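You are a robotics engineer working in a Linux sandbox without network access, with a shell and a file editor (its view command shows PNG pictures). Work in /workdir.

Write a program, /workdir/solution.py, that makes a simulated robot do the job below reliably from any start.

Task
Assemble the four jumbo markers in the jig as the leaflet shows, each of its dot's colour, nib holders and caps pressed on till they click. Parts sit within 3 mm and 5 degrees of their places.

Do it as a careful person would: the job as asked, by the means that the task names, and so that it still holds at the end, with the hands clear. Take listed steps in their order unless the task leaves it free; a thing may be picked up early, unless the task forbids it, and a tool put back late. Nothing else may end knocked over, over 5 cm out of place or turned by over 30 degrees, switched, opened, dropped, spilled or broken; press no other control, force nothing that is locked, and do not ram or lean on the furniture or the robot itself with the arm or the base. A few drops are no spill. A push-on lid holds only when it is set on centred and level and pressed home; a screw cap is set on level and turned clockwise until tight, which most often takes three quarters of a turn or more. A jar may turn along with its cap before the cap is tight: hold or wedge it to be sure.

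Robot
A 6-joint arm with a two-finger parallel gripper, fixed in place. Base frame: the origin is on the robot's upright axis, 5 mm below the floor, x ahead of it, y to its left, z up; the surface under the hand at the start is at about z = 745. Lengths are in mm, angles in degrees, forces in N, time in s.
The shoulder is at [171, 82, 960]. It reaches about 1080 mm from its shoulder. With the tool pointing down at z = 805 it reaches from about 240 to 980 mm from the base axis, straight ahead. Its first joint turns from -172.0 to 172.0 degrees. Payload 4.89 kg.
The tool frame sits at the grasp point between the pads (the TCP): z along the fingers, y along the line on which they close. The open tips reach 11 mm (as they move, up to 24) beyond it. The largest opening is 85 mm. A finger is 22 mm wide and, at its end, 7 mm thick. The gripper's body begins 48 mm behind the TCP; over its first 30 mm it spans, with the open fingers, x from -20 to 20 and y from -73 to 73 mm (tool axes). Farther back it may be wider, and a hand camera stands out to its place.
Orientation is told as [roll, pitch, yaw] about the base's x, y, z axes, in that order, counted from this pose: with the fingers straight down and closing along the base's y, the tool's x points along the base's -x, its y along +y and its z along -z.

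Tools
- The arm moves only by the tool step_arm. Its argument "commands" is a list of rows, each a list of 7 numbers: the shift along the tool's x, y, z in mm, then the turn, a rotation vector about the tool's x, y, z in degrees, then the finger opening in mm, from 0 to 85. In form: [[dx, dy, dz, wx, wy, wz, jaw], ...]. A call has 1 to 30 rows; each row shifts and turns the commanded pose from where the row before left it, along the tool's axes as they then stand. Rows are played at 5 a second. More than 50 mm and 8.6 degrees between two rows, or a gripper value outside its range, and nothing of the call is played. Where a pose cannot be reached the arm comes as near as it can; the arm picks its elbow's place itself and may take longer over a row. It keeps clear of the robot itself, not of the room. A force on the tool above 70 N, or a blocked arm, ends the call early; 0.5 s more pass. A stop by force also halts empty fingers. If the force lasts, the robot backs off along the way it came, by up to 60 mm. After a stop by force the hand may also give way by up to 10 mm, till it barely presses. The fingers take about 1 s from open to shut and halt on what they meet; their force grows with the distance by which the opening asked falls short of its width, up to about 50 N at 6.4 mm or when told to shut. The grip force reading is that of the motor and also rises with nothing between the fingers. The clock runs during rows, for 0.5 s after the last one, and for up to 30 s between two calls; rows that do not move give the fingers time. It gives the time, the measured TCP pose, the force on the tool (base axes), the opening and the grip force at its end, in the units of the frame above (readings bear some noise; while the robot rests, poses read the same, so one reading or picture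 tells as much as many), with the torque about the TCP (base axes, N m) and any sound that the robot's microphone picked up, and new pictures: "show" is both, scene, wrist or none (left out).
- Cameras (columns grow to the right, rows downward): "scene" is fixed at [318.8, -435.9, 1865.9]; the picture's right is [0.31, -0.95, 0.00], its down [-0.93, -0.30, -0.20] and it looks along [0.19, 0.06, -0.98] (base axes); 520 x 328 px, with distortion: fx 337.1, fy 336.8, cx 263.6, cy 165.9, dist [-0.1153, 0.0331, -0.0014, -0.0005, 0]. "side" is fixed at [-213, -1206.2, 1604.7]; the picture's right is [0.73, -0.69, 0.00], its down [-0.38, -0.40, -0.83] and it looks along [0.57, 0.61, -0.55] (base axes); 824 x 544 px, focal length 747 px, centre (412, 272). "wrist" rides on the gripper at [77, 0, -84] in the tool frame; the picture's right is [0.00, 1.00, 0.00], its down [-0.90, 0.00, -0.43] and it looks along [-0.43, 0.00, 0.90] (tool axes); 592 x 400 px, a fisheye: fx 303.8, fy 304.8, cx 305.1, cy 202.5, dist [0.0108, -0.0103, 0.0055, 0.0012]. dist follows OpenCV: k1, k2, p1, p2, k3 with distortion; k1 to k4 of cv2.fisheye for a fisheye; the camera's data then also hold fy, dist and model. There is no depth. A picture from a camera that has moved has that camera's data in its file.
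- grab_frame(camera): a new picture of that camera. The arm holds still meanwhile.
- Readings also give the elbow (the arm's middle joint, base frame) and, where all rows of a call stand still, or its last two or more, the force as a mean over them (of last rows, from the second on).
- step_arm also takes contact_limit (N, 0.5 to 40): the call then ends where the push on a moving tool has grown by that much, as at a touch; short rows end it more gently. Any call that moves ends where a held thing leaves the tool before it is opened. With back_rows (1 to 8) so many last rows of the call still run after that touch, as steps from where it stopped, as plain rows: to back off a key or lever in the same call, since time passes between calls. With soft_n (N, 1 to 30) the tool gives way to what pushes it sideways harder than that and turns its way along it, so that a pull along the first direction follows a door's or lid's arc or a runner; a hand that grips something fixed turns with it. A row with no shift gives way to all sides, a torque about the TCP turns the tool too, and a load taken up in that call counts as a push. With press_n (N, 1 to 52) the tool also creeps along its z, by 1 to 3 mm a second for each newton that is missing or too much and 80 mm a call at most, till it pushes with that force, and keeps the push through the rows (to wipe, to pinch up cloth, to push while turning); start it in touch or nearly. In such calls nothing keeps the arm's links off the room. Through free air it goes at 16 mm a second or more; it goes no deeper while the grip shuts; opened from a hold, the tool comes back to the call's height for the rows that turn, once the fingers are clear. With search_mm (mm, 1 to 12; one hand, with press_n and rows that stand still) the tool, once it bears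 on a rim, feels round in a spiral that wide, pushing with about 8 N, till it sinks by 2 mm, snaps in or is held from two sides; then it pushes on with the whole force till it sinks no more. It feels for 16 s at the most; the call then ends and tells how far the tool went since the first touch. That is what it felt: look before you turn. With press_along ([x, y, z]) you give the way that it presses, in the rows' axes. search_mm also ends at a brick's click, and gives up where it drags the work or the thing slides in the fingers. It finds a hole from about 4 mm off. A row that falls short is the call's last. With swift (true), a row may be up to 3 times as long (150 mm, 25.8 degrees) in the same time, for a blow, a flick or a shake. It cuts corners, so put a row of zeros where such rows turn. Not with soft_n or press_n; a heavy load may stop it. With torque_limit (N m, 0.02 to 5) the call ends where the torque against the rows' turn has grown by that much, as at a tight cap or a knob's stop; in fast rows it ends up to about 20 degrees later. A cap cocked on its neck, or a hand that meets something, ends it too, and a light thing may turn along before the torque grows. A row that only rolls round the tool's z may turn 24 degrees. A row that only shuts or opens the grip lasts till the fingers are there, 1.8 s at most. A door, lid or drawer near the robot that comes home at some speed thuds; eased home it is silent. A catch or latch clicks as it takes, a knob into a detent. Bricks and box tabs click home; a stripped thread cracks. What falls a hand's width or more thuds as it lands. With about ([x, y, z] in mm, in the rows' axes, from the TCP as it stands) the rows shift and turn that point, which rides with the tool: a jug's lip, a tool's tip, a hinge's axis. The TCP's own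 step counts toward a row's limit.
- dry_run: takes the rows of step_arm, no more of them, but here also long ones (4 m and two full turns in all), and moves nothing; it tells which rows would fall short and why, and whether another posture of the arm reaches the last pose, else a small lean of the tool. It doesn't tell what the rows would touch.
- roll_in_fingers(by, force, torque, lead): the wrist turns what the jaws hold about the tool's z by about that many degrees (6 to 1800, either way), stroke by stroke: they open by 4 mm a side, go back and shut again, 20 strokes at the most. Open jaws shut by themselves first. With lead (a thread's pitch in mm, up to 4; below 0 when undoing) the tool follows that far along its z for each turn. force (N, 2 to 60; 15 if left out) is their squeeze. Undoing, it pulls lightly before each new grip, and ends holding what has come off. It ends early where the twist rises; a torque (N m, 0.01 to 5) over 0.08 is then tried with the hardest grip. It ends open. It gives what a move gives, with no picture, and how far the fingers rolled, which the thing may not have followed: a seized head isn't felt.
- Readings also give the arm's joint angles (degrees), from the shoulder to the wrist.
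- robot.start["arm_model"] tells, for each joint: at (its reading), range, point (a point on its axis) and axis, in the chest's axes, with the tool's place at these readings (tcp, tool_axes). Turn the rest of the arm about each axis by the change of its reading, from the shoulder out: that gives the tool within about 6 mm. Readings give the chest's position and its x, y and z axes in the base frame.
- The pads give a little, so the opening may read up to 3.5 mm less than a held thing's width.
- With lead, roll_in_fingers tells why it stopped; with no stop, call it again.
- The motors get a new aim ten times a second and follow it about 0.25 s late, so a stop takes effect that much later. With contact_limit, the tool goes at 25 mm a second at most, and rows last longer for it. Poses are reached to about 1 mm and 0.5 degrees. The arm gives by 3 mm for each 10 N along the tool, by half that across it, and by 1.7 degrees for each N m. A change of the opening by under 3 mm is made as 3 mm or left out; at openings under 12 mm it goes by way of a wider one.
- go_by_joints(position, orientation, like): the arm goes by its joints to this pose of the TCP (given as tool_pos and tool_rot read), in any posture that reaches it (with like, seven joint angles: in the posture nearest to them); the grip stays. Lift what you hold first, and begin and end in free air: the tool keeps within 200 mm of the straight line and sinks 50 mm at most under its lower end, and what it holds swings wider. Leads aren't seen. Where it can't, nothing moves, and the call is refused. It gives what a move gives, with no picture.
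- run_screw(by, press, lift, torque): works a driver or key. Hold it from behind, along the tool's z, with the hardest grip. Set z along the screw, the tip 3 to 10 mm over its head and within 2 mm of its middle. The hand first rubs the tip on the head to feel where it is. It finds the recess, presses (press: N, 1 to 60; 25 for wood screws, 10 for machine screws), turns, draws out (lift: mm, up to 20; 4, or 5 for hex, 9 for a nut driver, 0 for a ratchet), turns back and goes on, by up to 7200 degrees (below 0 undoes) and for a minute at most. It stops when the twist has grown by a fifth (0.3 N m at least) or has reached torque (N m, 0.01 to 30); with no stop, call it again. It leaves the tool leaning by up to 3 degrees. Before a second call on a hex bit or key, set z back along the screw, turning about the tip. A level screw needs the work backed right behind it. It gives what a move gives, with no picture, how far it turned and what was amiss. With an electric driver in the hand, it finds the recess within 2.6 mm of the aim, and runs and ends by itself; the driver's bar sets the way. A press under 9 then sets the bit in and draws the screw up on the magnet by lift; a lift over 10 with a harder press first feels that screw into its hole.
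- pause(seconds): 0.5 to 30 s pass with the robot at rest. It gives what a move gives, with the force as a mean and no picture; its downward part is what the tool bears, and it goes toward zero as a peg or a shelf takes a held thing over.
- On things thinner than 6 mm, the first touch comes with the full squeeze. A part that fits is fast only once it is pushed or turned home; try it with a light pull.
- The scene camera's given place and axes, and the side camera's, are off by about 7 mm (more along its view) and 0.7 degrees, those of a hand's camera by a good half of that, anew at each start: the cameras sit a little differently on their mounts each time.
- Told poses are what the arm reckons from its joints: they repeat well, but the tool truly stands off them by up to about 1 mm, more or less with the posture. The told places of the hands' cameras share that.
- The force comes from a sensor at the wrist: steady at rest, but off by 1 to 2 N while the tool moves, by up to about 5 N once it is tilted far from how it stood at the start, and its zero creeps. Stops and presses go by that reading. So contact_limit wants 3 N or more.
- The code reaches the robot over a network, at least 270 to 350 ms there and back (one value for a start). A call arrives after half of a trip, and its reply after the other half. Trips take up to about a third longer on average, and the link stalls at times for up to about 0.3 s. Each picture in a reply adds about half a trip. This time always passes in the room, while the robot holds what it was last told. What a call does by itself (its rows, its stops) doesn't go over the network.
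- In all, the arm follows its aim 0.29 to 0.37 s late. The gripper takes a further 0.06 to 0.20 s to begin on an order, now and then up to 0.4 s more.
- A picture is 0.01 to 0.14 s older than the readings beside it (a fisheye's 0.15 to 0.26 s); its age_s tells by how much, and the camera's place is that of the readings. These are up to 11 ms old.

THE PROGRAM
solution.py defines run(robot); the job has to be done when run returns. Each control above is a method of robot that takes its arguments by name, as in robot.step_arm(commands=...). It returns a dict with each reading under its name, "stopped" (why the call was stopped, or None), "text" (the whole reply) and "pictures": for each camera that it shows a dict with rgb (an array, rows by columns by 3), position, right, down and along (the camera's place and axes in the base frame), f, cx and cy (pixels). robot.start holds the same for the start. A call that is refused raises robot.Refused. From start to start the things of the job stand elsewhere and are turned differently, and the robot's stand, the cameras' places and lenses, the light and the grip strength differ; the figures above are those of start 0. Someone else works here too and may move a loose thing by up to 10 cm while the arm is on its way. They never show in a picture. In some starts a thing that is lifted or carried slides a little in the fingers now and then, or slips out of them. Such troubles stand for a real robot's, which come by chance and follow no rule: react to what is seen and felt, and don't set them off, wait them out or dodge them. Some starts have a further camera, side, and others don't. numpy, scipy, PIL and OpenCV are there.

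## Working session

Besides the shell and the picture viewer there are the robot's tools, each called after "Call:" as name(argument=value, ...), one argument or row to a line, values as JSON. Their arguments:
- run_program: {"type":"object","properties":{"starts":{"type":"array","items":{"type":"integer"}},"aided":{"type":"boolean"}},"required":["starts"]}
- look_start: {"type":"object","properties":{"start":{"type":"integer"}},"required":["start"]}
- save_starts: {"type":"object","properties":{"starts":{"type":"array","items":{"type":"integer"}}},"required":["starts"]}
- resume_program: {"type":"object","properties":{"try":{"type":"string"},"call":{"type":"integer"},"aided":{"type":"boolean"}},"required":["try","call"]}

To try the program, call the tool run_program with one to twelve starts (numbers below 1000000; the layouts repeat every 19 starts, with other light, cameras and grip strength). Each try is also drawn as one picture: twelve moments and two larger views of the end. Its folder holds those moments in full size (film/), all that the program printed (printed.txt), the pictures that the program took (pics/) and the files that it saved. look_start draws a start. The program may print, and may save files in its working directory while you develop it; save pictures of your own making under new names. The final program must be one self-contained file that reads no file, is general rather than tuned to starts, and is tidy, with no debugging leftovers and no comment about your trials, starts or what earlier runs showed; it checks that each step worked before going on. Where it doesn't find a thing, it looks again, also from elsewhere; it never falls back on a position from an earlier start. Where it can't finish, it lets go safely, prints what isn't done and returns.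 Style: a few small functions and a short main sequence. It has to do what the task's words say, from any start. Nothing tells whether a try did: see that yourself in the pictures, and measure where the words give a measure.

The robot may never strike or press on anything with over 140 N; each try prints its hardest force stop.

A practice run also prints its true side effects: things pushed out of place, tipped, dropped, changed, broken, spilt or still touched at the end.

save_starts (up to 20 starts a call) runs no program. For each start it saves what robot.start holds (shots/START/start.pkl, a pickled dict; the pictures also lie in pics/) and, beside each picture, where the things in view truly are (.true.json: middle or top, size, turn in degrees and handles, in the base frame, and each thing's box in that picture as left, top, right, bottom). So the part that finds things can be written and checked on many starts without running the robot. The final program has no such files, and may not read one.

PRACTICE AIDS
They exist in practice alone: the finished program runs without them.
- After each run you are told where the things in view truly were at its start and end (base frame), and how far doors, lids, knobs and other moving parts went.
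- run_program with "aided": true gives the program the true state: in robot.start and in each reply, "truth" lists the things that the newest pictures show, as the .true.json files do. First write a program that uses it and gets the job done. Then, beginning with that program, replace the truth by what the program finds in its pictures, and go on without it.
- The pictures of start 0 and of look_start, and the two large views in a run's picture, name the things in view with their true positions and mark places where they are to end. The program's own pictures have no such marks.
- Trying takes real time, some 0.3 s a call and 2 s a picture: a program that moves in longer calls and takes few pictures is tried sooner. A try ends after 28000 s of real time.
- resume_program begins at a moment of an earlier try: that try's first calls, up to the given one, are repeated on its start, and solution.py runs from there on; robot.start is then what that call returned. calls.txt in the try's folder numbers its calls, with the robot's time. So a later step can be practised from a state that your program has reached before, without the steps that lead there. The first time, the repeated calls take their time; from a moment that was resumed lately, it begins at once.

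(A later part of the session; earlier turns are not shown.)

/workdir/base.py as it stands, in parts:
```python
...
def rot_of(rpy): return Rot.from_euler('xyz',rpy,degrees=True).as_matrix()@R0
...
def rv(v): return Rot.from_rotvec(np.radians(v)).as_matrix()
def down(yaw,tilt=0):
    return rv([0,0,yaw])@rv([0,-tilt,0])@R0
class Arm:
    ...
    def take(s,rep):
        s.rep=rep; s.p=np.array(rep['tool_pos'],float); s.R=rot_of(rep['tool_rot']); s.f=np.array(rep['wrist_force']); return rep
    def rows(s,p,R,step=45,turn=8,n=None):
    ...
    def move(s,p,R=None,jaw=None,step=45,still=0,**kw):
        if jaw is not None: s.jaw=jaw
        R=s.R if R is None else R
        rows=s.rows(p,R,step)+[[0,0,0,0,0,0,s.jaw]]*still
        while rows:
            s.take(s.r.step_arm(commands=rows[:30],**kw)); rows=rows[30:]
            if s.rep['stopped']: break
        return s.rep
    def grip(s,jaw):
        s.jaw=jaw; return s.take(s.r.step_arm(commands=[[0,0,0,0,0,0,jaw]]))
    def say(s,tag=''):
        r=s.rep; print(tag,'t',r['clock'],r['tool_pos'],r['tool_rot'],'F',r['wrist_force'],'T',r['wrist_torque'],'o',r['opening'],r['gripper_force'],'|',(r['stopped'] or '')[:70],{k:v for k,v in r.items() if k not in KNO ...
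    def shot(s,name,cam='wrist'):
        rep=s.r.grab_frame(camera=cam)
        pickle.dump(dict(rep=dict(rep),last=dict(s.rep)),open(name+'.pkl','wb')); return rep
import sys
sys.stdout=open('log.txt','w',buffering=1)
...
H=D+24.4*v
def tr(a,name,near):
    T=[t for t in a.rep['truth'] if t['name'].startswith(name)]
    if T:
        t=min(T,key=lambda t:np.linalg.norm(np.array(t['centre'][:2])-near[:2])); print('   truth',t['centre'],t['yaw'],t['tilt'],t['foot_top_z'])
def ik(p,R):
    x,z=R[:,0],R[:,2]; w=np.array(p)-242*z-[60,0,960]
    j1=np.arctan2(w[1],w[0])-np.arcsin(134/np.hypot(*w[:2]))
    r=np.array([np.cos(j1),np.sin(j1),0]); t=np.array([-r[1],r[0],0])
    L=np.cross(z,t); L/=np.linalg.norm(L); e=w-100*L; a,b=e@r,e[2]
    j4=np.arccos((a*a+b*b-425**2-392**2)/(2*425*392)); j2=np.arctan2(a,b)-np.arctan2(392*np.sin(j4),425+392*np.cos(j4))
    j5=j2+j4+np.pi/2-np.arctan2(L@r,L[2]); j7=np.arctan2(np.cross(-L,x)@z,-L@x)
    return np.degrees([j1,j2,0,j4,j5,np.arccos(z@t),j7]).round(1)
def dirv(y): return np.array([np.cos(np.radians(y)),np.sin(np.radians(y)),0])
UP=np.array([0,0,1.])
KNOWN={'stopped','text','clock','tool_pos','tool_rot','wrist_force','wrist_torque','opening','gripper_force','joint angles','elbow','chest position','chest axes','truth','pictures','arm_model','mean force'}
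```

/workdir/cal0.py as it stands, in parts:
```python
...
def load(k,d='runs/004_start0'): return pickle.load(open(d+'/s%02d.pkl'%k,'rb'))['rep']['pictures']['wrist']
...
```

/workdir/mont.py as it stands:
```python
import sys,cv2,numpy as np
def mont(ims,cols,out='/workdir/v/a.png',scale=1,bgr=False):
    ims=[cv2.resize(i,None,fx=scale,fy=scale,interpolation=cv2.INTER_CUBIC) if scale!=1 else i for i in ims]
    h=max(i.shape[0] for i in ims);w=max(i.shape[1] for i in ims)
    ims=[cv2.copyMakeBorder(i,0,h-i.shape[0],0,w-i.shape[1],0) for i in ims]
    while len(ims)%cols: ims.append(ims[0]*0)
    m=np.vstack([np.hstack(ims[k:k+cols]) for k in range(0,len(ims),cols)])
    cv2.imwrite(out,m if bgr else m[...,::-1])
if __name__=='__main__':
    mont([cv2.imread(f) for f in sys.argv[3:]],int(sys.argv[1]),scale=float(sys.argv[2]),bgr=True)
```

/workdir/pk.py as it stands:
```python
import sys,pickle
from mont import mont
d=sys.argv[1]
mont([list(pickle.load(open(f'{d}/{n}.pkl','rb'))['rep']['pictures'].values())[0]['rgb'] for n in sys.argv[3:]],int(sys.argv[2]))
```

```bash
cd /workdir; d=$(ls -d runs/* | tail -1); cut -c1-200 $d/log.txt; python3 pk.py $d 3 nib2 nib3 nib4 nib5 nib6 jumbo2 jumbo3 jumbo5 jumbo6
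```

```text
pre t 231.2 [492.2, -315.6, 852.2] [-0.1, 44.8, -107.2] F [1.2, -0.5, 0.7] T [-0.03, 0.13, 0.15] o 42.4 0.1 |  {"joints allow a turn about the tool's z of": [140.0, -200.0]}
[-64.0, 29.9, 0.0, 99.0, 92.8, 61.3, 33.6] [-64.   29.8   0.   99.   92.9  61.3  33.6]
at t 234.2 [493.2, -315.8, 772.2] [-0.1, 44.9, -107.2] F [0.9, -0.3, 0.1] T [0.02, 0.1, 0.15] o 42.4 0.0 |  {"joints allow a turn about the tool's z of": [140.0, -200.0]}
grip t 236.7 [493.2, -315.8, 772.2] [-0.1, 44.9, -107.2] F [0.7, -0.3, 0.2] T [0.0, 0.07, 0.11] o 24.4 50.2 |  {"joints allow a turn about the tool's z of": [140.0, -200.0]}
[-63.5, 18.9, 0.0, 115.7, 161.2, 52.7, -50.5] [-63.5  18.9   0.  115.7 161.3  52.7 -50.4]
over t 249.2 [575.9, -403.9, 873.8] [0.0, -44.7, -3.9] F [0.4, 0.5, 0.5] T [0.01, 0.11, -0.06] o 24.4 49.0 |  {"joints allow a turn about the tool's z of": [220.0, -120.0]}
   truth [591.0, -405.0, 877.0] 175.0 1 [852.0, 903.0]
 z20 t 251.7 [576.5, -404.9, 869.1] [0.0, -44.7, -3.9] F [1.4, 0.4, 0.6] T [0.0, 0.23, -0.05] o 24.4 49.9 |  {"joints allow a turn about the tool's z of": [220.0, -120.0]}
 z14 t 253.5 [576.3, -404.8, 863.0] [0.0, -44.7, -3.9] F [0.7, 0.3, 1.2] T [0.04, 0.22, -0.03] o 24.4 49.5 |  {"joints allow a turn about the tool's z of": [220.0, -120.0]}
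 z10 t 255.4 [576.4, -405.2, 858.9] [0.0, -44.7, -3.9] F [0.2, 0.2, 0.9] T [0.0, 0.13, -0.05] o 24.4 50.2 |  {"joints allow a turn about the tool's z of": [220.0, -120.0]}
 z8 t 257.2 [576.2, -405.1, 857.2] [0.0, -44.7, -3.9] F [0.9, 0.5, 2.4] T [-0.03, 0.18, -0.07] o 24.4 49.4 |  {"joints allow a turn about the tool's z of": [220.0, -120.0]}
 z6 t 259.1 [575.9, -404.9, 856.2] [0.0, -44.8, -3.8] F [0.2, 0.3, 3.9] T [0.02, 0.08, -0.02] o 24.4 49.8 |  {"joints allow a turn about the tool's z of": [220.0, -120.0]}
 z4 t 260.9 [575.9, -405.3, 854.9] [-0.1, -44.9, -3.8] F [0.7, -0.1, 5.5] T [0.06, 0.09, 0.02] o 24.4 49.8 |  {"joints allow a turn about the tool's z of": [220.0, -120.0]}
 z2 t 262.7 [575.8, -405.5, 853.9] [-0.2, -45.0, -3.7] F [1.1, 0.4, 7.9] T [0.06, 0.19, -0.03] o 24.4 49.8 |  {"joints allow a turn about the tool's z of": [220.0, -120.0]}
 z0 t 264.6 [575.7, -405.8, 853.0] [-0.2, -45.2, -3.7] F [1.0, 0.5, 10.6] T [0.08, 0.1, 0.01] o 24.4 50.2 |  {"joints allow a turn about the tool's z of": [220.0, -120.0]}
 z-2 t 266.5 [575.5, -405.7, 852.0] [-0.2, -45.3, -3.6] F [0.9, 0.6, 13.5] T [0.09, 0.07, 0.03] o 24.4 49.7 |  {"joints allow a turn about the tool's z of": [220.0, -120.0]}
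 z-4 t 268.3 [575.4, -405.9, 850.0] [-0.2, -45.3, -3.6] F [0.4, 1.1, 13.5] T [0.08, 0.06, 0.01] o 24.4 49.8 |  {"joints allow a turn about the tool's z of": [220.0, -120.0]}
 z-6 t 270.2 [576.1, -405.5, 848.0] [-0.2, -45.3, -3.6] F [0.3, 1.2, 13.0] T [0.05, 0.03, -0.02] o 24.4 50.0 |  {"joints allow a turn about the tool's z of": [220.0, -120.0], 'heard': 'snap'}
   truth [591.0, -406.0, 852.0] 175.0 0 [826.0, 877.0]
open t 273.2 [576.0, -405.4, 848.2] [-0.2, -45.3, -3.6] F [1.1, -0.1, 0.5] T [0.07, 0.16, -0.02] o 42.4 0.0 |  {"joints allow a turn about the tool's z of": [220.0, -120.0]}
   truth [591.0, -405.0, 852.0] 175.0 1 [826.0, 878.0]
touch t 283.6 [590.9, -406.0, 872.4] [-0.1, 0.0, -3.9] F [0.4, 0.5, 0.7] T [-0.04, 0.07, 0.03] o 19.6 0.7 | stopped in row 2: the force on the tool changed by as much as was aske {"joints allow a turn
 press t 285.4 [591.1, -406.1, 872.2] [-0.2, -0.1, -3.9] F [0.8, 0.6, 3.6] T [-0.02, 0.13, 0.02] o 19.6 0.1 |  {"joints allow a turn about the tool's z of": [220.0, -130.0]}
 press t 287.3 [591.2, -405.8, 871.9] [-0.1, -0.1, -3.9] F [0.9, 0.6, 6.4] T [0.03, 0.16, 0.02] o 20.0 2.7 |  {"joints allow a turn about the tool's z of": [220.0, -130.0]}
 press t 289.2 [591.6, -406.0, 871.8] [-0.1, -0.2, -3.9] F [0.5, 0.9, 10.5] T [0.08, 0.14, 0.02] o 20.0 3.1 |  {"joints allow a turn about the tool's z of": [220.0, -130.0]}
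 press t 291.8 [591.4, -406.0, 871.5] [0.2, -0.2, -3.8] F [-0.1, 1.3, 15.1] T [0.21, 0.17, 0.03] o 19.2 21.9 |  {"joints allow a turn about the tool's z of": [220.0, -130.0]}
 press t 293.6 [591.7, -406.0, 871.8] [-0.5, -0.4, -3.8] F [-0.1, 1.7, 18.9] T [0.1, 0.19, -0.01] o 17.2 1.8 |  {"joints allow a turn about the tool's z of": [220.0, -130.0]}
 press t 295.4 [591.4, -406.1, 871.8] [-0.5, -0.5, -3.8] F [-0.1, 1.9, 22.3] T [0.14, 0.15, -0.01] o 17.2 1.5 |  {"joints allow a turn about the tool's z of": [220.0, -130.0]}
 press t 297.3 [591.6, -406.2, 871.7] [-0.5, -0.5, -3.7] F [-0.8, 2.5, 26.7] T [0.19, 0.14, 0.0] o 17.2 1.7 |  {"joints allow a turn about the tool's z of": [220.0, -130.0]}
 press t 299.2 [591.5, -406.3, 871.6] [-0.5, -0.5, -3.7] F [-0.7, 3.2, 30.6] T [0.21, 0.21, -0.01] o 17.2 2.1 |  {"joints allow a turn about the tool's z of": [220.0, -130.0]}
   truth [590.0, -405.0, 897.0] 176.0 0 [872.0, 923.0]
pre t 306.2 [446.3, -340.8, 852.2] [0.0, 45.3, -2.7] F [-1.2, 0.6, 1.1] T [-0.11, -0.25, 0.13] o 42.0 0.1 |  {"joints allow a turn about the tool's z of": [200.0, -140.0]}
[-43.8, 35.0, 0.0, 90.0, 87.7, 117.8, -31.5] [-43.8  35.    0.   90.   87.7 117.8 -31.5]
at t 309.3 [445.4, -339.8, 771.4] [0.1, 45.2, -2.7] F [-1.3, 0.3, 0.9] T [-0.09, -0.25, 0.11] o 42.0 0.0 |  {"joints allow a turn about the tool's z of": [200.0, -140.0]}
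grip t 311.6 [445.5, -339.9, 771.5] [0.1, 45.2, -2.7] F [-1.1, 0.4, 1.3] T [-0.11, -0.25, 0.12] o 23.2 50.1 |  {"joints allow a turn about the tool's z of": [200.0, -140.0]}
[-63.6, 18.9, 0.0, 116.0, 161.9, 52.5, -50.0] [-63.6  18.9   0.  115.9 161.8  52.5 -50.1]
over t 321.8 [576.0, -405.1, 908.1] [-0.1, -45.0, -4.2] F [0.6, -0.2, 0.1] T [0.08, 0.08, 0.02] o 23.2 49.7 |  {"joints allow a turn about the tool's z of": [220.0, -120.0]}
   truth [591.0, -406.0, 902.0] 176.0 1 [883.0, 921.0]
 z20 t 324.2 [575.9, -404.2, 896.0] [0.0, -45.0, -4.2] F [1.1, -0.7, 1.3] T [0.12, 0.24, 0.06] o 23.2 49.0 |  {"joints allow a turn about the tool's z of": [220.0, -120.0]}
 z14 t 326.0 [575.7, -404.4, 890.3] [0.0, -45.0, -4.2] F [0.7, 0.1, 0.7] T [0.04, 0.18, -0.01] o 23.2 50.2 |  {"joints allow a turn about the tool's z of": [220.0, -120.0]}
 z10 t 327.9 [575.7, -404.2, 886.2] [0.0, -45.0, -4.2] F [0.5, 0.4, 0.8] T [0.01, 0.13, -0.06] o 23.2 50.2 |  {"joints allow a turn about the tool's z of": [220.0, -120.0]}
 z8 t 329.7 [575.7, -404.3, 884.2] [0.0, -45.0, -4.2] F [0.6, 0.6, 1.0] T [-0.02, 0.19, -0.05] o 23.2 48.9 |  {"joints allow a turn about the tool's z of": [220.0, -120.0]}
 z6 t 331.5 [575.9, -404.2, 882.2] [0.0, -45.0, -4.2] F [0.7, 0.3, 0.4] T [0.01, 0.14, -0.06] o 23.2 49.6 |  {"joints allow a turn about the tool's z of": [220.0, -120.0]}
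 z4 t 333.4 [575.7, -404.2, 880.1] [-0.1, -45.0, -4.2] F [1.1, -0.3, 0.7] T [0.08, 0.2, 0.02] o 23.2 50.1 |  {"joints allow a turn about the tool's z of": [220.0, -120.0]}
 z2 t 335.4 [575.8, -404.5, 878.3] [0.0, -45.0, -4.2] F [0.6, -0.5, 0.1] T [0.1, 0.1, 0.04] o 23.2 50.2 |  {"joints allow a turn about the tool's z of": [220.0, -120.0]}
 z0 t 337.4 [575.8, -404.5, 876.3] [0.0, -45.0, -4.2] F [0.2, 0.4, 0.3] T [0.0, 0.06, -0.05] o 23.2 49.3 |  {"joints allow a turn about the tool's z of": [220.0, -120.0]}
 z-2 t 339.2 [575.6, -404.3, 874.2] [0.0, -45.0, -4.2] F [0.3, 0.4, 0.5] T [0.02, 0.1, -0.05] o 23.2 49.9 |  {"joints allow a turn about the tool's z of": [220.0, -120.0]}
 z-4 t 341.1 [575.8, -404.3, 872.2] [0.0, -45.0, -4.2] F [0.2, 0.6, 0.8] T [-0.04, 0.12, -0.09] o 23.2 49.6 |  {"joints allow a turn about the tool's z of": [220.0, -120.0]}
 z-6 t 342.9 [575.7, -404.4, 870.2] [0.0, -45.0, -4.2] F [0.7, 0.5, 0.6] T [-0.02, 0.13, -0.08] o 23.2 50.3 |  {"joints allow a turn about the tool's z of": [220.0, -120.0]}
   truth [591.0, -405.0, 864.0] 176.0 0 [845.0, 883.0]
open t 345.1 [575.7, -404.4, 870.2] [-0.1, -45.0, -4.2] F [0.5, 0.2, 0.7] T [0.01, 0.11, -0.05] o 42.0 0.1 |  {"joints allow a turn about the tool's z of": [220.0, -120.0], 'heard': 'thud'}
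   truth [591.0, -406.0, 770.0] -177.0 0 [751.0, 788.0]
touch t 355.2 [590.3, -405.9, 901.8] [0.1, -0.2, -3.8] F [0.9, 0.1, 0.2] T [0.02, 0.14, 0.02] o 0.0 40.1 |  {"joints allow a turn about the tool's z of": [220.0, -130.0]}
 press t 357.1 [590.4, -406.3, 900.0] [0.1, -0.2, -3.8] F [1.0, 0.5, 0.0] T [-0.05, 0.16, 0.02] o 0.0 40.4 |  {"joints allow a turn about the tool's z of": [220.0, -130.0]}
 press t 358.9 [590.4, -406.0, 897.9] [0.1, -0.2, -3.8] F [0.2, 0.3, 0.3] T [-0.04, 0.03, 0.01] o 0.0 39.8 |  {"joints allow a turn about the tool's z of": [220.0, -130.0]}
 press t 360.7 [590.3, -406.3, 896.1] [0.1, -0.2, -3.8] F [-0.2, -0.1, 0.0] T [0.04, -0.02, 0.01] o 0.0 40.0 |  {"joints allow a turn about the tool's z of": [220.0, -130.0]}
 press t 362.6 [590.5, -406.0, 894.0] [0.1, -0.2, -3.8] F [-0.1, 0.5, -0.3] T [-0.07, 0.01, 0.02] o 0.0 40.3 |  {"joints allow a turn about the tool's z of": [220.0, -130.0]}
 press t 364.5 [590.2, -406.1, 892.0] [0.1, -0.2, -3.8] F [0.7, 0.2, 0.5] T [0.01, 0.13, 0.02] o 0.0 40.2 |  {"joints allow a turn about the tool's z of": [220.0, -130.0]}
 press t 366.3 [590.4, -406.0, 889.9] [0.1, -0.2, -3.8] F [0.4, 0.5, 0.4] T [-0.05, 0.06, -0.01] o 0.0 40.0 |  {"joints allow a turn about the tool's z of": [220.0, -130.0]}
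 press t 368.2 [590.3, -406.1, 888.1] [0.1, -0.2, -3.8] F [0.5, 0.1, 0.6] T [0.03, 0.09, -0.01] o 0.0 40.2 |  {"joints allow a turn about the tool's z of": [220.0, -130.0]}
 press t 370.0 [590.9, -405.8, 886.2] [0.1, -0.2, -3.8] F [0.1, -0.1, 0.8] T [0.02, 0.0, 0.0] o 0.0 40.0 |  {"joints allow a turn about the tool's z of": [220.0, -130.0]}
   truth [591.0, -406.0, 770.0] -177.0 0 [751.0, 788.0]
```

View /workdir/v/a.png

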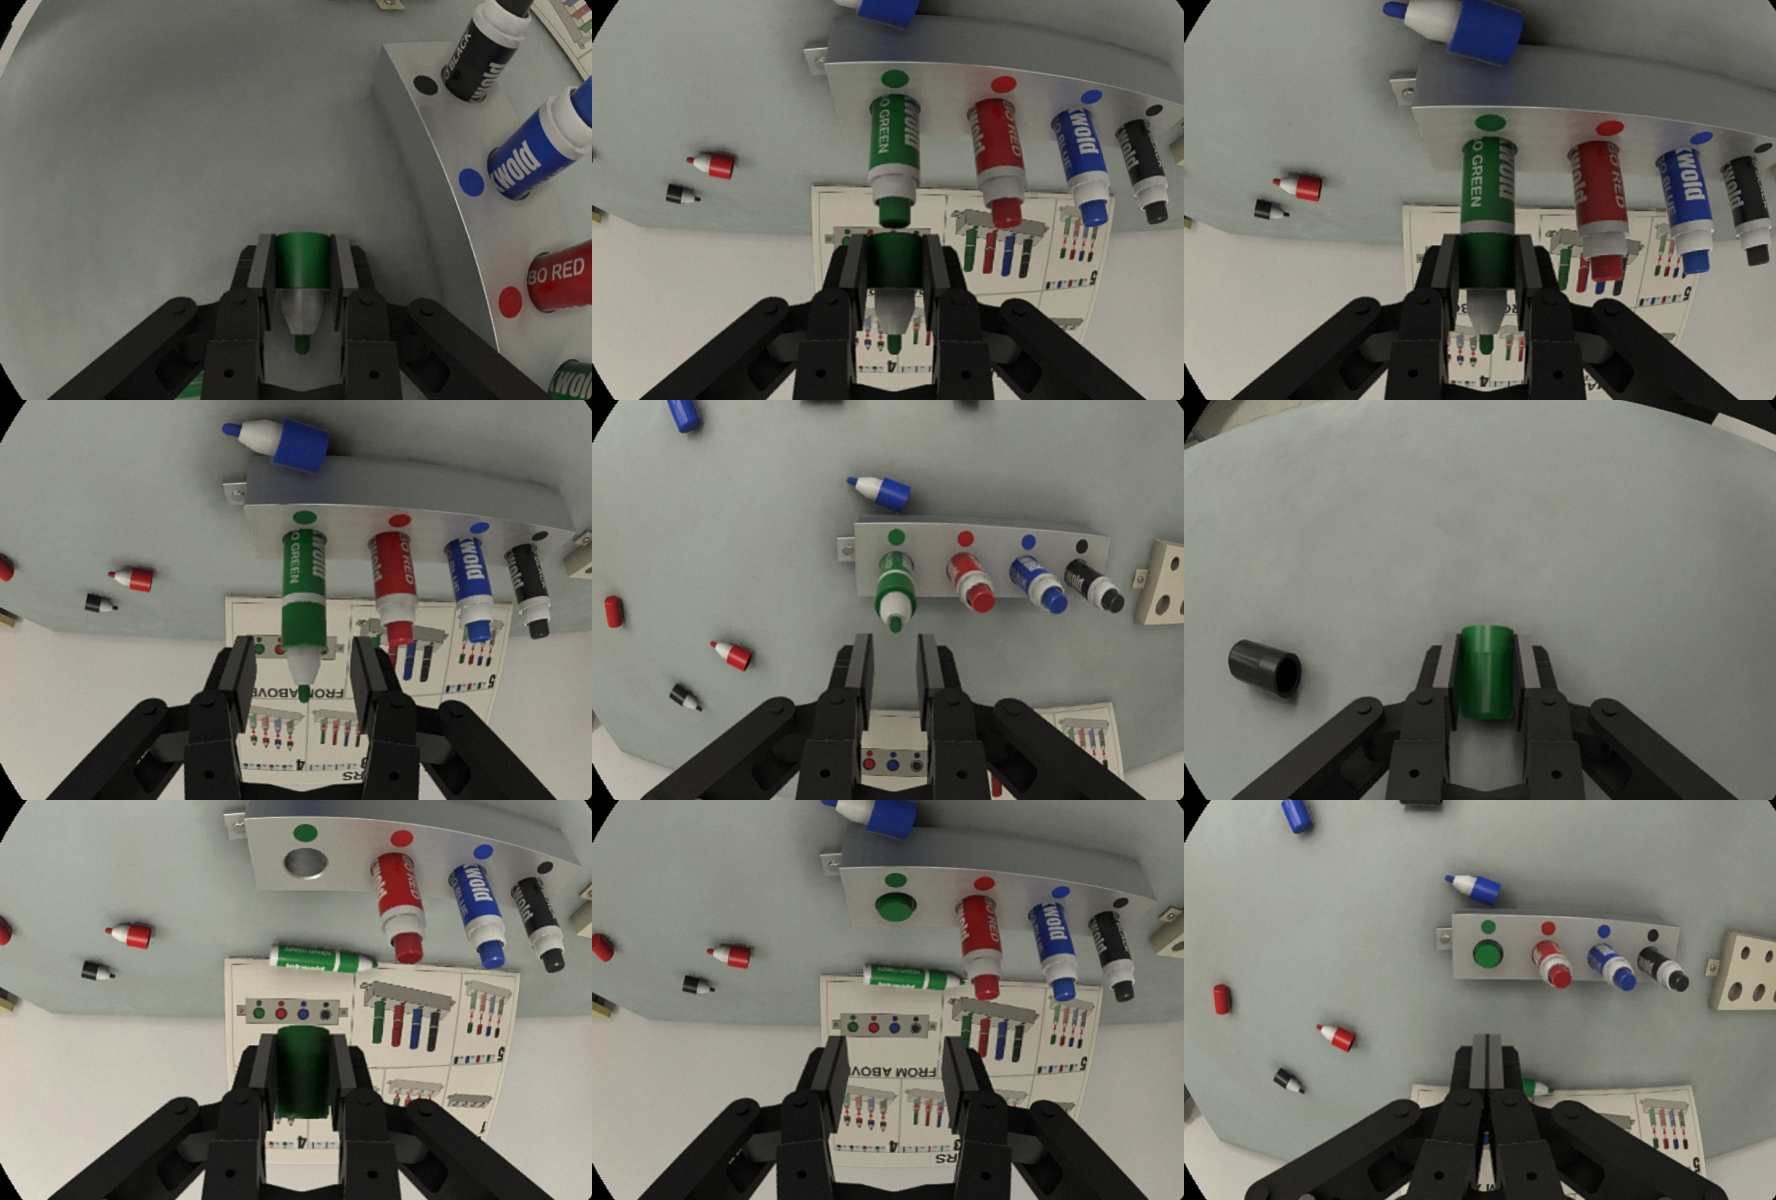

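```bash
cd /workdir
sed -i "s/'mean force'}/'mean force',\"joints allow a turn about the tool's z of\"}/; s/,'T',r\['wrist_torque'\]//; s/\[:70\]/[15:60]/" base.py
cat > exp.py <<'E'
def trial(a,T,top,z0,off,final=False):
    R=down(-3.8,45); robot=a.r
    a.move(T+top*UP+off,R)
    a.move(T+(z0-4)*UP+off,contact_limit=5); z1=a.p[2]-z0; p1=a.p-T
    dn=[float(x) for x in a.R.T@-UP]
    t=a.rep['clock']
    if z1>SEARCH or final:
        a.take(robot.step_arm(commands=[[0,0,0,0,0,0,0]]*5,press_n=35 if final else 6,press_along=dn,**({} if final else dict(search_mm=4))))
    print(off,'touch %.1f'%z1,p1[:2].round(1),'then %.1f'%(a.p[2]-z0),(a.p-T)[:2].round(1),'%.0fs'%(a.rep['clock']-t),end=' '); a.say(); tr(a,NAME,T)
    if not final: a.move(a.p+(top-a.p[2])*UP)
def run(robot):
    global SEARCH,NAME
    a=Arm(robot); Y=-3.8; h=dirv(Y); l=dirv(Y+90)
    for name,c,yaw,da,z0 in [('nib',np.array([492,-318,757.]),-107,-3,826+22.5),('jumbo',np.array([439,-340,756.3]),-3,7,850+26)]:
        NAME=name;SEARCH=9.3 if name=='nib' else 7.5
        ax=dirv(yaw); R=down(yaw,-45); P=c+da*ax+15*UP
        a.move([*a.p[:2],960],down(Y)); a.move([*P[:2],960],down(yaw),jaw=42); a.move(P+80*UP,R)
        a.move(P+20*UP); a.move(P,still=2); a.grip(0)
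        a.move(P+200*UP); a.move(a.p,down(yaw)); a.move(a.p,down(Y)); T=np.r_[H[3],0]-15*h
        a.move(T+960*UP,down(Y,45))
        top=z0+(26 if name=='nib' else 32)
        for off in [(0,0),(1.5,0),(-1.5,0),(0,1.5),(3,0),(-3,0),(0,-3)]:
            trial(a,T,top,z0,(off[0]*h+off[1]*l).round(1))
        trial(a,T,top,z0,0*h,True); a.shot(name+'4')
        a.grip(42); a.move(a.p-40*a.R[:,2]); a.shot(name+'5'); a.move(a.p+80*UP,down(Y)); 
E
cat base.py exp.py > solution.py
```

```text
(no output)
```

Call:
resume_program(
  try="006_start0",
  call=94,
  aided=true,
)

```text
start 0: the program ran to its end; ended at 366 s after 79 calls; force stops 0; side effects: none; picture: runs/008_start0/film.png
truly, at the start (base frame, mm): marker barrel middle [547.0, -111.0, 788.0], turned -58.0 degrees; ink core middle [604.0, 15.0, 796.0], turned -94.0 degrees; marker barrel middle [745.0, 65.0, 788.0], turned -145.0 degrees; ink core middle [598.0, -90.0, 796.0], turned -94.0 degrees; marker barrel middle [734.0, -346.0, 788.0], turned -70.0 degrees; ink core middle [608.0, 68.0, 796.0], turned -94.0 degrees; marker barrel middle [722.0, -91.0, 788.0], turned 163.0 degrees; ink core middle [601.0, -37.0, 796.0], turned -94.0 degrees; nib holder middle [768.0, -711.0, 757.0], turned 48.0 degrees; jumbo cap middle [437.0, -457.0, 757.0], turned -101.0 degrees; nib holder middle [531.0, -418.0, 757.0], turned -115.0 degrees; jumbo cap middle [427.0, -592.0, 757.0], turned 20.0 degrees; nib holder middle [683.0, -600.0, 757.0], turned -121.0 degrees; jumbo cap middle [624.0, -788.0, 757.0], turned 158.0 degrees; nib holder middle [492.0, -318.0, 757.0], turned -107.0 degrees; jumbo cap middle [439.0, -340.0, 757.0], turned -3.0 degrees
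truly, at the end (base frame, mm): marker barrel middle [601.0, -247.0, 793.0], turned -58.0 degrees; ink core middle [601.0, -247.0, 800.0], turned -97.0 degrees; marker barrel middle [598.0, -300.0, 793.0], turned -136.0 degrees; ink core middle [598.0, -299.0, 800.0], turned -94.0 degrees; marker barrel middle [594.0, -352.0, 793.0], turned -72.0 degrees; ink core middle [594.0, -352.0, 800.0], turned -94.0 degrees; marker barrel middle [591.0, -405.0, 793.0], turned 163.0 degrees; ink core middle [591.0, -405.0, 800.0], turned -91.0 degrees; nib holder middle [768.0, -711.0, 757.0], turned 48.0 degrees; jumbo cap middle [437.0, -457.0, 757.0], turned -101.0 degrees; nib holder middle [531.0, -418.0, 757.0], turned -115.0 degrees; jumbo cap middle [427.0, -592.0, 757.0], turned 20.0 degrees; nib holder middle [683.0, -600.0, 757.0], turned -121.0 degrees; jumbo cap middle [624.0, -788.0, 757.0], turned 158.0 degrees; nib holder middle [591.0, -405.0, 852.0], turned 178.0 degrees; jumbo cap middle [591.0, -405.0, 868.0], turned 176.0 degrees
```

```bash
cd /workdir; d=$(ls -d runs/* | tail -1); cut -c1-220 $d/log.txt | paste - - | sed 's/t [0-9.]* \[[^]]*\] //'
```

```text
[0. 0. 0.] touch 6.9 [ 0.1 -0.2] then 6.9 [ 0.1 -0.2] 0s  [-0.2, -45.1, -3.6] F [1.0, -0.1, 0.2] o 24.4 50.0 | 1: the force on the tool changed by as much a {'stopped in row 1': "the force 	   truth [591.0, -406.0, 859.0] 177.0 0 [834.0, 885.0]
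[ 1.5 -0.1  0. ] touch 3.9 [ 1.1 -0.2] then 3.9 [ 1.1 -0.2] 0s  [0.3, -45.0, -4.1] F [0.9, -0.3, 0.6] o 24.4 49.5 | 1: the force on the tool changed by as much a {'stopped in row 1': "the f	   truth [592.0, -406.0, 856.0] 177.0 0 [831.0, 882.0]
[-1.5  0.1  0. ] touch 3.5 [-0.6  0.3] then 3.5 [-0.6  0.3] 0s  [-0.5, -45.0, -3.4] F [1.3, -0.4, 1.7] o 24.4 49.7 | 1: the force on the tool changed by as much a {'stopped in row 1': "the 	   truth [590.0, -405.0, 856.0] 177.0 0 [830.0, 881.0]
[0.1 1.5 0. ] touch 3.2 [0.7 1.1] then 3.2 [0.7 1.1] 0s  [0.3, -45.3, -4.0] F [1.0, -0.5, 1.6] o 24.4 49.7 | 1: the force on the tool changed by as much a {'stopped in row 1': "the force on	   truth [592.0, -404.0, 856.0] 177.0 0 [830.0, 881.0]
[ 3.  -0.2  0. ] touch 3.6 [ 2.8 -0.2] then 3.6 [ 2.8 -0.2] 0s  [-0.3, -45.0, -3.5] F [-0.3, -0.3, 1.2] o 24.4 49.5 | 1: the force on the tool changed by as much a {'stopped in row 1': "the	   truth [594.0, -406.0, 856.0] 177.0 0 [830.0, 882.0]
[-3.   0.2  0. ] touch 3.3 [-2.3  0.2] then 3.3 [-2.3  0.2] 0s  [0.4, -45.0, -4.0] F [1.9, -0.2, 0.7] o 24.4 49.2 | 1: the force on the tool changed by as much a {'stopped in row 1': "the f	   truth [589.0, -405.0, 856.0] 177.0 0 [830.0, 881.0]
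[-0.2 -3.   0. ] touch 3.6 [-0.2 -2.6] then 3.6 [-0.2 -2.6] 0s  [-0.2, -45.1, -3.5] F [1.6, 1.8, -0.9] o 24.4 49.6 | 1: the force on the tool changed by as much a {'stopped in row 1': "the 	   truth [591.0, -408.0, 856.0] 177.0 0 [830.0, 882.0]
[ 0. -0.  0.] touch 3.3 [0.1 0. ] then -1.4 [-0.8 -0.3] 2s  [-0.1, -46.5, -3.5] F [-1.4, 2.0, 31.7] o 24.4 49.9 |  {'heard': 'snap'}	   truth [590.0, -406.0, 851.0] 177.0 1 [826.0, 877.0]
[0. 0. 0.] touch -0.6 [ 0.2 -0.4] then -0.6 [ 0.2 -0.4] 0s  [0.0, -45.5, -3.9] F [0.8, 0.4, 2.6] o 23.2 49.5 | 1: the force on the tool changed by as much a {'stopped in row 1': "the force 	   truth [591.0, -406.0, 869.0] 176.0 1 [850.0, 888.0]
[ 1.5 -0.1  0. ] touch -0.6 [1.1 0. ] then -0.6 [1.1 0. ] 0s  [-0.3, -45.0, -3.7] F [0.6, -0.5, 1.6] o 23.2 50.2 | 1: the force on the tool changed by as much a {'stopped in row 1': "the fo	   truth [592.0, -406.0, 869.0] 176.0 0 [850.0, 888.0]
[-1.5  0.1  0. ] touch -0.2 [-1.2  0.3] then -0.2 [-1.2  0.3] 0s  [0.3, -44.9, -4.1] F [0.9, 0.4, 2.1] o 23.2 49.8 | 1: the force on the tool changed by as much a {'stopped in row 1': "the 	   truth [590.0, -405.0, 869.0] 176.0 1 [850.0, 888.0]
[0.1 1.5 0. ] touch -0.1 [-0.1  1.9] then -0.1 [-0.1  1.9] 0s  [0.2, -45.1, -4.1] F [0.8, 0.1, 2.1] o 23.2 50.1 | 1: the force on the tool changed by as much a {'stopped in row 1': "the for	   truth [591.0, -404.0, 869.0] 176.0 1 [850.0, 888.0]
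[ 3.  -0.2  0. ] touch -0.2 [ 2.3 -0.3] then -0.2 [ 2.3 -0.3] 0s  [-0.2, -45.1, -3.4] F [0.2, 0.2, 2.7] o 23.2 50.1 | 1: the force on the tool changed by as much a {'stopped in row 1': "the	   truth [593.0, -406.0, 869.0] 176.0 0 [850.0, 888.0]
[-3.   0.2  0. ] touch 17.2 [-2.8 -0.1] then -1.5 [-2.7  1.5] 6s  [-0.9, -46.0, -3.4] F [1.5, -0.4, 1.7] o 23.2 50.0 | 5: it sank and bears again, or is held from t {'the tool went since th	   truth [588.0, -404.0, 868.0] 176.0 1 [849.0, 887.0]
[-0.2 -3.   0. ] touch -1.1 [-0.1 -2.7] then -1.1 [-0.1 -2.7] 0s  [0.7, -45.1, -4.3] F [0.2, 1.7, 1.4] o 23.2 50.3 | 1: the force on the tool changed by as much a {'stopped in row 1': "the 	   truth [591.0, -408.0, 868.0] 176.0 1 [849.0, 887.0]
[ 0. -0.  0.] touch -1.3 [-0.  -0.4] then -2.3 [-0.7 -0.6] 2s  [-0.5, -46.0, -3.2] F [-0.8, 2.1, 34.1] o 23.2 49.7 |  {}	   truth [590.0, -406.0, 867.0] 176.0 1 [848.0, 886.0]
```

```bash
cd /workdir; d=$(ls -d runs/* | tail -1); grep -o "^\[[^]]*\]\|'heard[^}]*}\|'the tool went[^}]*}" $d/log.txt | tr '\n' ' '; echo; grep -n "" $d/calls.txt | sed -n '128,142p' | tr '\n' ';'; tail -1 $d/calls.txt
```

```text
[0. 0. 0.] [ 1.5 -0.1  0. ] [-1.5  0.1  0. ] [0.1 1.5 0. ] [ 3.  -0.2  0. ] [-3.   0.2  0. ] [-0.2 -3.   0. ] [ 0. -0.  0.] 'heard': 'snap'} [0. 0. 0.] [ 1.5 -0.1  0. ] [-1.5  0.1  0. ] [0.1 1.5 0. ] [ 3.  -0.2  0. ] [-3.   0.2  0. ] 'the tool went since the first touch': [0.2, 1.6, -18.5], 'heard': 'snap', 'stopped in row 5': 'it sank and bears again, or is held from two sides; the commanded pose is now the measured one'} [-0.2 -3.   0. ] [ 0. -0.  0.] 
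128:128 285.5 s step_arm;129:129 285.8 s grab_frame;130:130 288.5 s step_arm;131:131 289.8 s step_arm;132:132 290.2 s grab_frame;133:133 292.6 s step_arm;134:134 293.8 s step_arm;135:135 295.6 s step_arm;136:136 297.8 s step_arm;137:137 299.3 s step_arm;138:138 300.9 s step_arm;139:139 302.8 s step_arm;140:140 304.9 s step_arm;141:141 307.1 s step_arm;142:142 308.4 s step_arm;173 366.0 s step_arm
```

```bash
cd /workdir
cat > exp.py <<'E'
def run(robot):
    a=Arm(robot); c=robot.start['pictures']['side']
    P=c['position']+520*c['along']; Y=np.degrees(np.arctan2(c['along'][1],c['along'][0])); t=np.degrees(np.arcsin(-c['along'][2]))
    P=P+np.array([0,0,-60]); print(P,Y,t)
    for k,(R,jaw) in enumerate([(down(Y,-t),36),(down(Y,-t)@rv([0,0,-90]),36),(down(Y,-t),85)]):
        a.move(P,R,jaw=jaw,still=5); a.say(); a.shot('g%d'%k,'side')
E
cat base.py exp.py > solution.py
cat > m3.py <<'E'
import sys,pickle,cv2
exec(open('base.py').read().split('import sys')[0])
from mont import mont
ims=[]
for k in range(3):
    D=pickle.load(open(f'{sys.argv[1]}/g{k}.pkl','rb')); c=D['rep']['pictures']['side']; R=rot_of(D['last']['tool_rot']); p=np.array(D['last']['tool_pos'])
    A,B=np.meshgrid(np.arange(-120,130,.5),np.arange(-330,40,.5)); P=p+A[...,None]*R[:,0 if k==1 else 1]+B[...,None]*R[:,2]-c['position']
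    q=P@np.array([c['right'],c['down'],c['along']]).T; uv=(q[...,:2]/q[...,2:]*c['f']+[c['cx'],c['cy']]).astype(np.float32)
    im=cv2.remap(c['rgb'],uv[...,0],uv[...,1],cv2.INTER_CUBIC); im=(255*(im/255)**.55).astype(np.uint8)
    for x in range(-120,130,20): im[::5,(x+120)*2]=(255,255,0); cv2.putText(im,str(x),((x+120)*2,735),0,.35,(255,0,0),1)
    for y in range(-320,40,20): im[(y+330)*2,::5]=(255,255,0); cv2.putText(im,str(y),(0,(y+330)*2),0,.35,(255,0,0),1)
    ims.append(im)
mont(ims,3)
E
```

```text
(no output)
```

Call:
run_program(
  starts=[5],
)

```text
start 5: the program ran to its end; ended at 14 s after 6 calls; force stops 0; side effects: none; picture: runs/009_start5/film.png
truly, at the start (base frame, mm): marker barrel middle [648.0, -360.0, 780.0], turned -41.0 degrees; ink core middle [595.0, 19.0, 788.0], turned -95.0 degrees; marker barrel middle [524.0, -242.0, 780.0], turned 88.0 degrees; ink core middle [586.0, -87.0, 788.0], turned -95.0 degrees; marker barrel middle [651.0, -252.0, 780.0], turned -122.0 degrees; ink core middle [599.0, 72.0, 788.0], turned -95.0 degrees; marker barrel middle [768.0, 56.0, 780.0], turned 75.0 degrees; ink core middle [590.0, -34.0, 788.0], turned -95.0 degrees; nib holder middle [449.0, -303.0, 749.0], turned 154.0 degrees; jumbo cap middle [546.0, -598.0, 749.0], turned 35.0 degrees; nib holder middle [609.0, -489.0, 749.0], turned 10.0 degrees; jumbo cap middle [519.0, -527.0, 749.0], turned 111.0 degrees; nib holder middle [515.0, -684.0, 749.0], turned 70.0 degrees; jumbo cap middle [364.0, -386.0, 749.0], turned 84.0 degrees; nib holder middle [649.0, -426.0, 749.0], turned 1.0 degrees; jumbo cap middle [619.0, -592.0, 749.0], turned -108.0 degrees
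truly, at the end (base frame, mm): marker barrel middle [648.0, -360.0, 780.0], turned -41.0 degrees; ink core middle [595.0, 19.0, 788.0], turned -95.0 degrees; marker barrel middle [524.0, -242.0, 780.0], turned 88.0 degrees; ink core middle [586.0, -87.0, 788.0], turned -95.0 degrees; marker barrel middle [651.0, -252.0, 780.0], turned -122.0 degrees; ink core middle [599.0, 72.0, 788.0], turned -95.0 degrees; marker barrel middle [768.0, 56.0, 780.0], turned 75.0 degrees; ink core middle [590.0, -34.0, 788.0], turned -95.0 degrees; nib holder middle [449.0, -303.0, 749.0], turned 154.0 degrees; jumbo cap middle [546.0, -598.0, 749.0], turned 35.0 degrees; nib holder middle [609.0, -489.0, 749.0], turned 10.0 degrees; jumbo cap middle [519.0, -527.0, 749.0], turned 111.0 degrees; nib holder middle [515.0, -684.0, 749.0], turned 70.0 degrees; jumbo cap middle [364.0, -386.0, 749.0], turned 84.0 degrees; nib holder middle [649.0, -426.0, 749.0], turned 1.0 degrees; jumbo cap middle [619.0, -592.0, 749.0], turned -108.0 degrees
```

```bash
cd /workdir; d=$(ls -d runs/* | tail -1); cut -c1-150 $d/log.txt; python3 m3.py $d
```

```text
[ 393.976    2.256 1063.212] -61.11896915999126 38.82177868079299
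 t 3.7 [394.3, 3.2, 1063.3] [-0.2, 38.8, -61.4] F [0.0, 0.7, -1.8] o 36.4 0.0 |  {}
 t 8.6 [393.0, 1.8, 1063.0] [38.8, -0.2, 29.0] F [-0.6, 1.4, -2.1] o 36.4 0.0 |  {}
 t 13.5 [394.3, 2.1, 1063.0] [0.2, 38.7, -61.0] F [-0.3, 0.9, -1.7] o 85.3 0.1 |  {}
```

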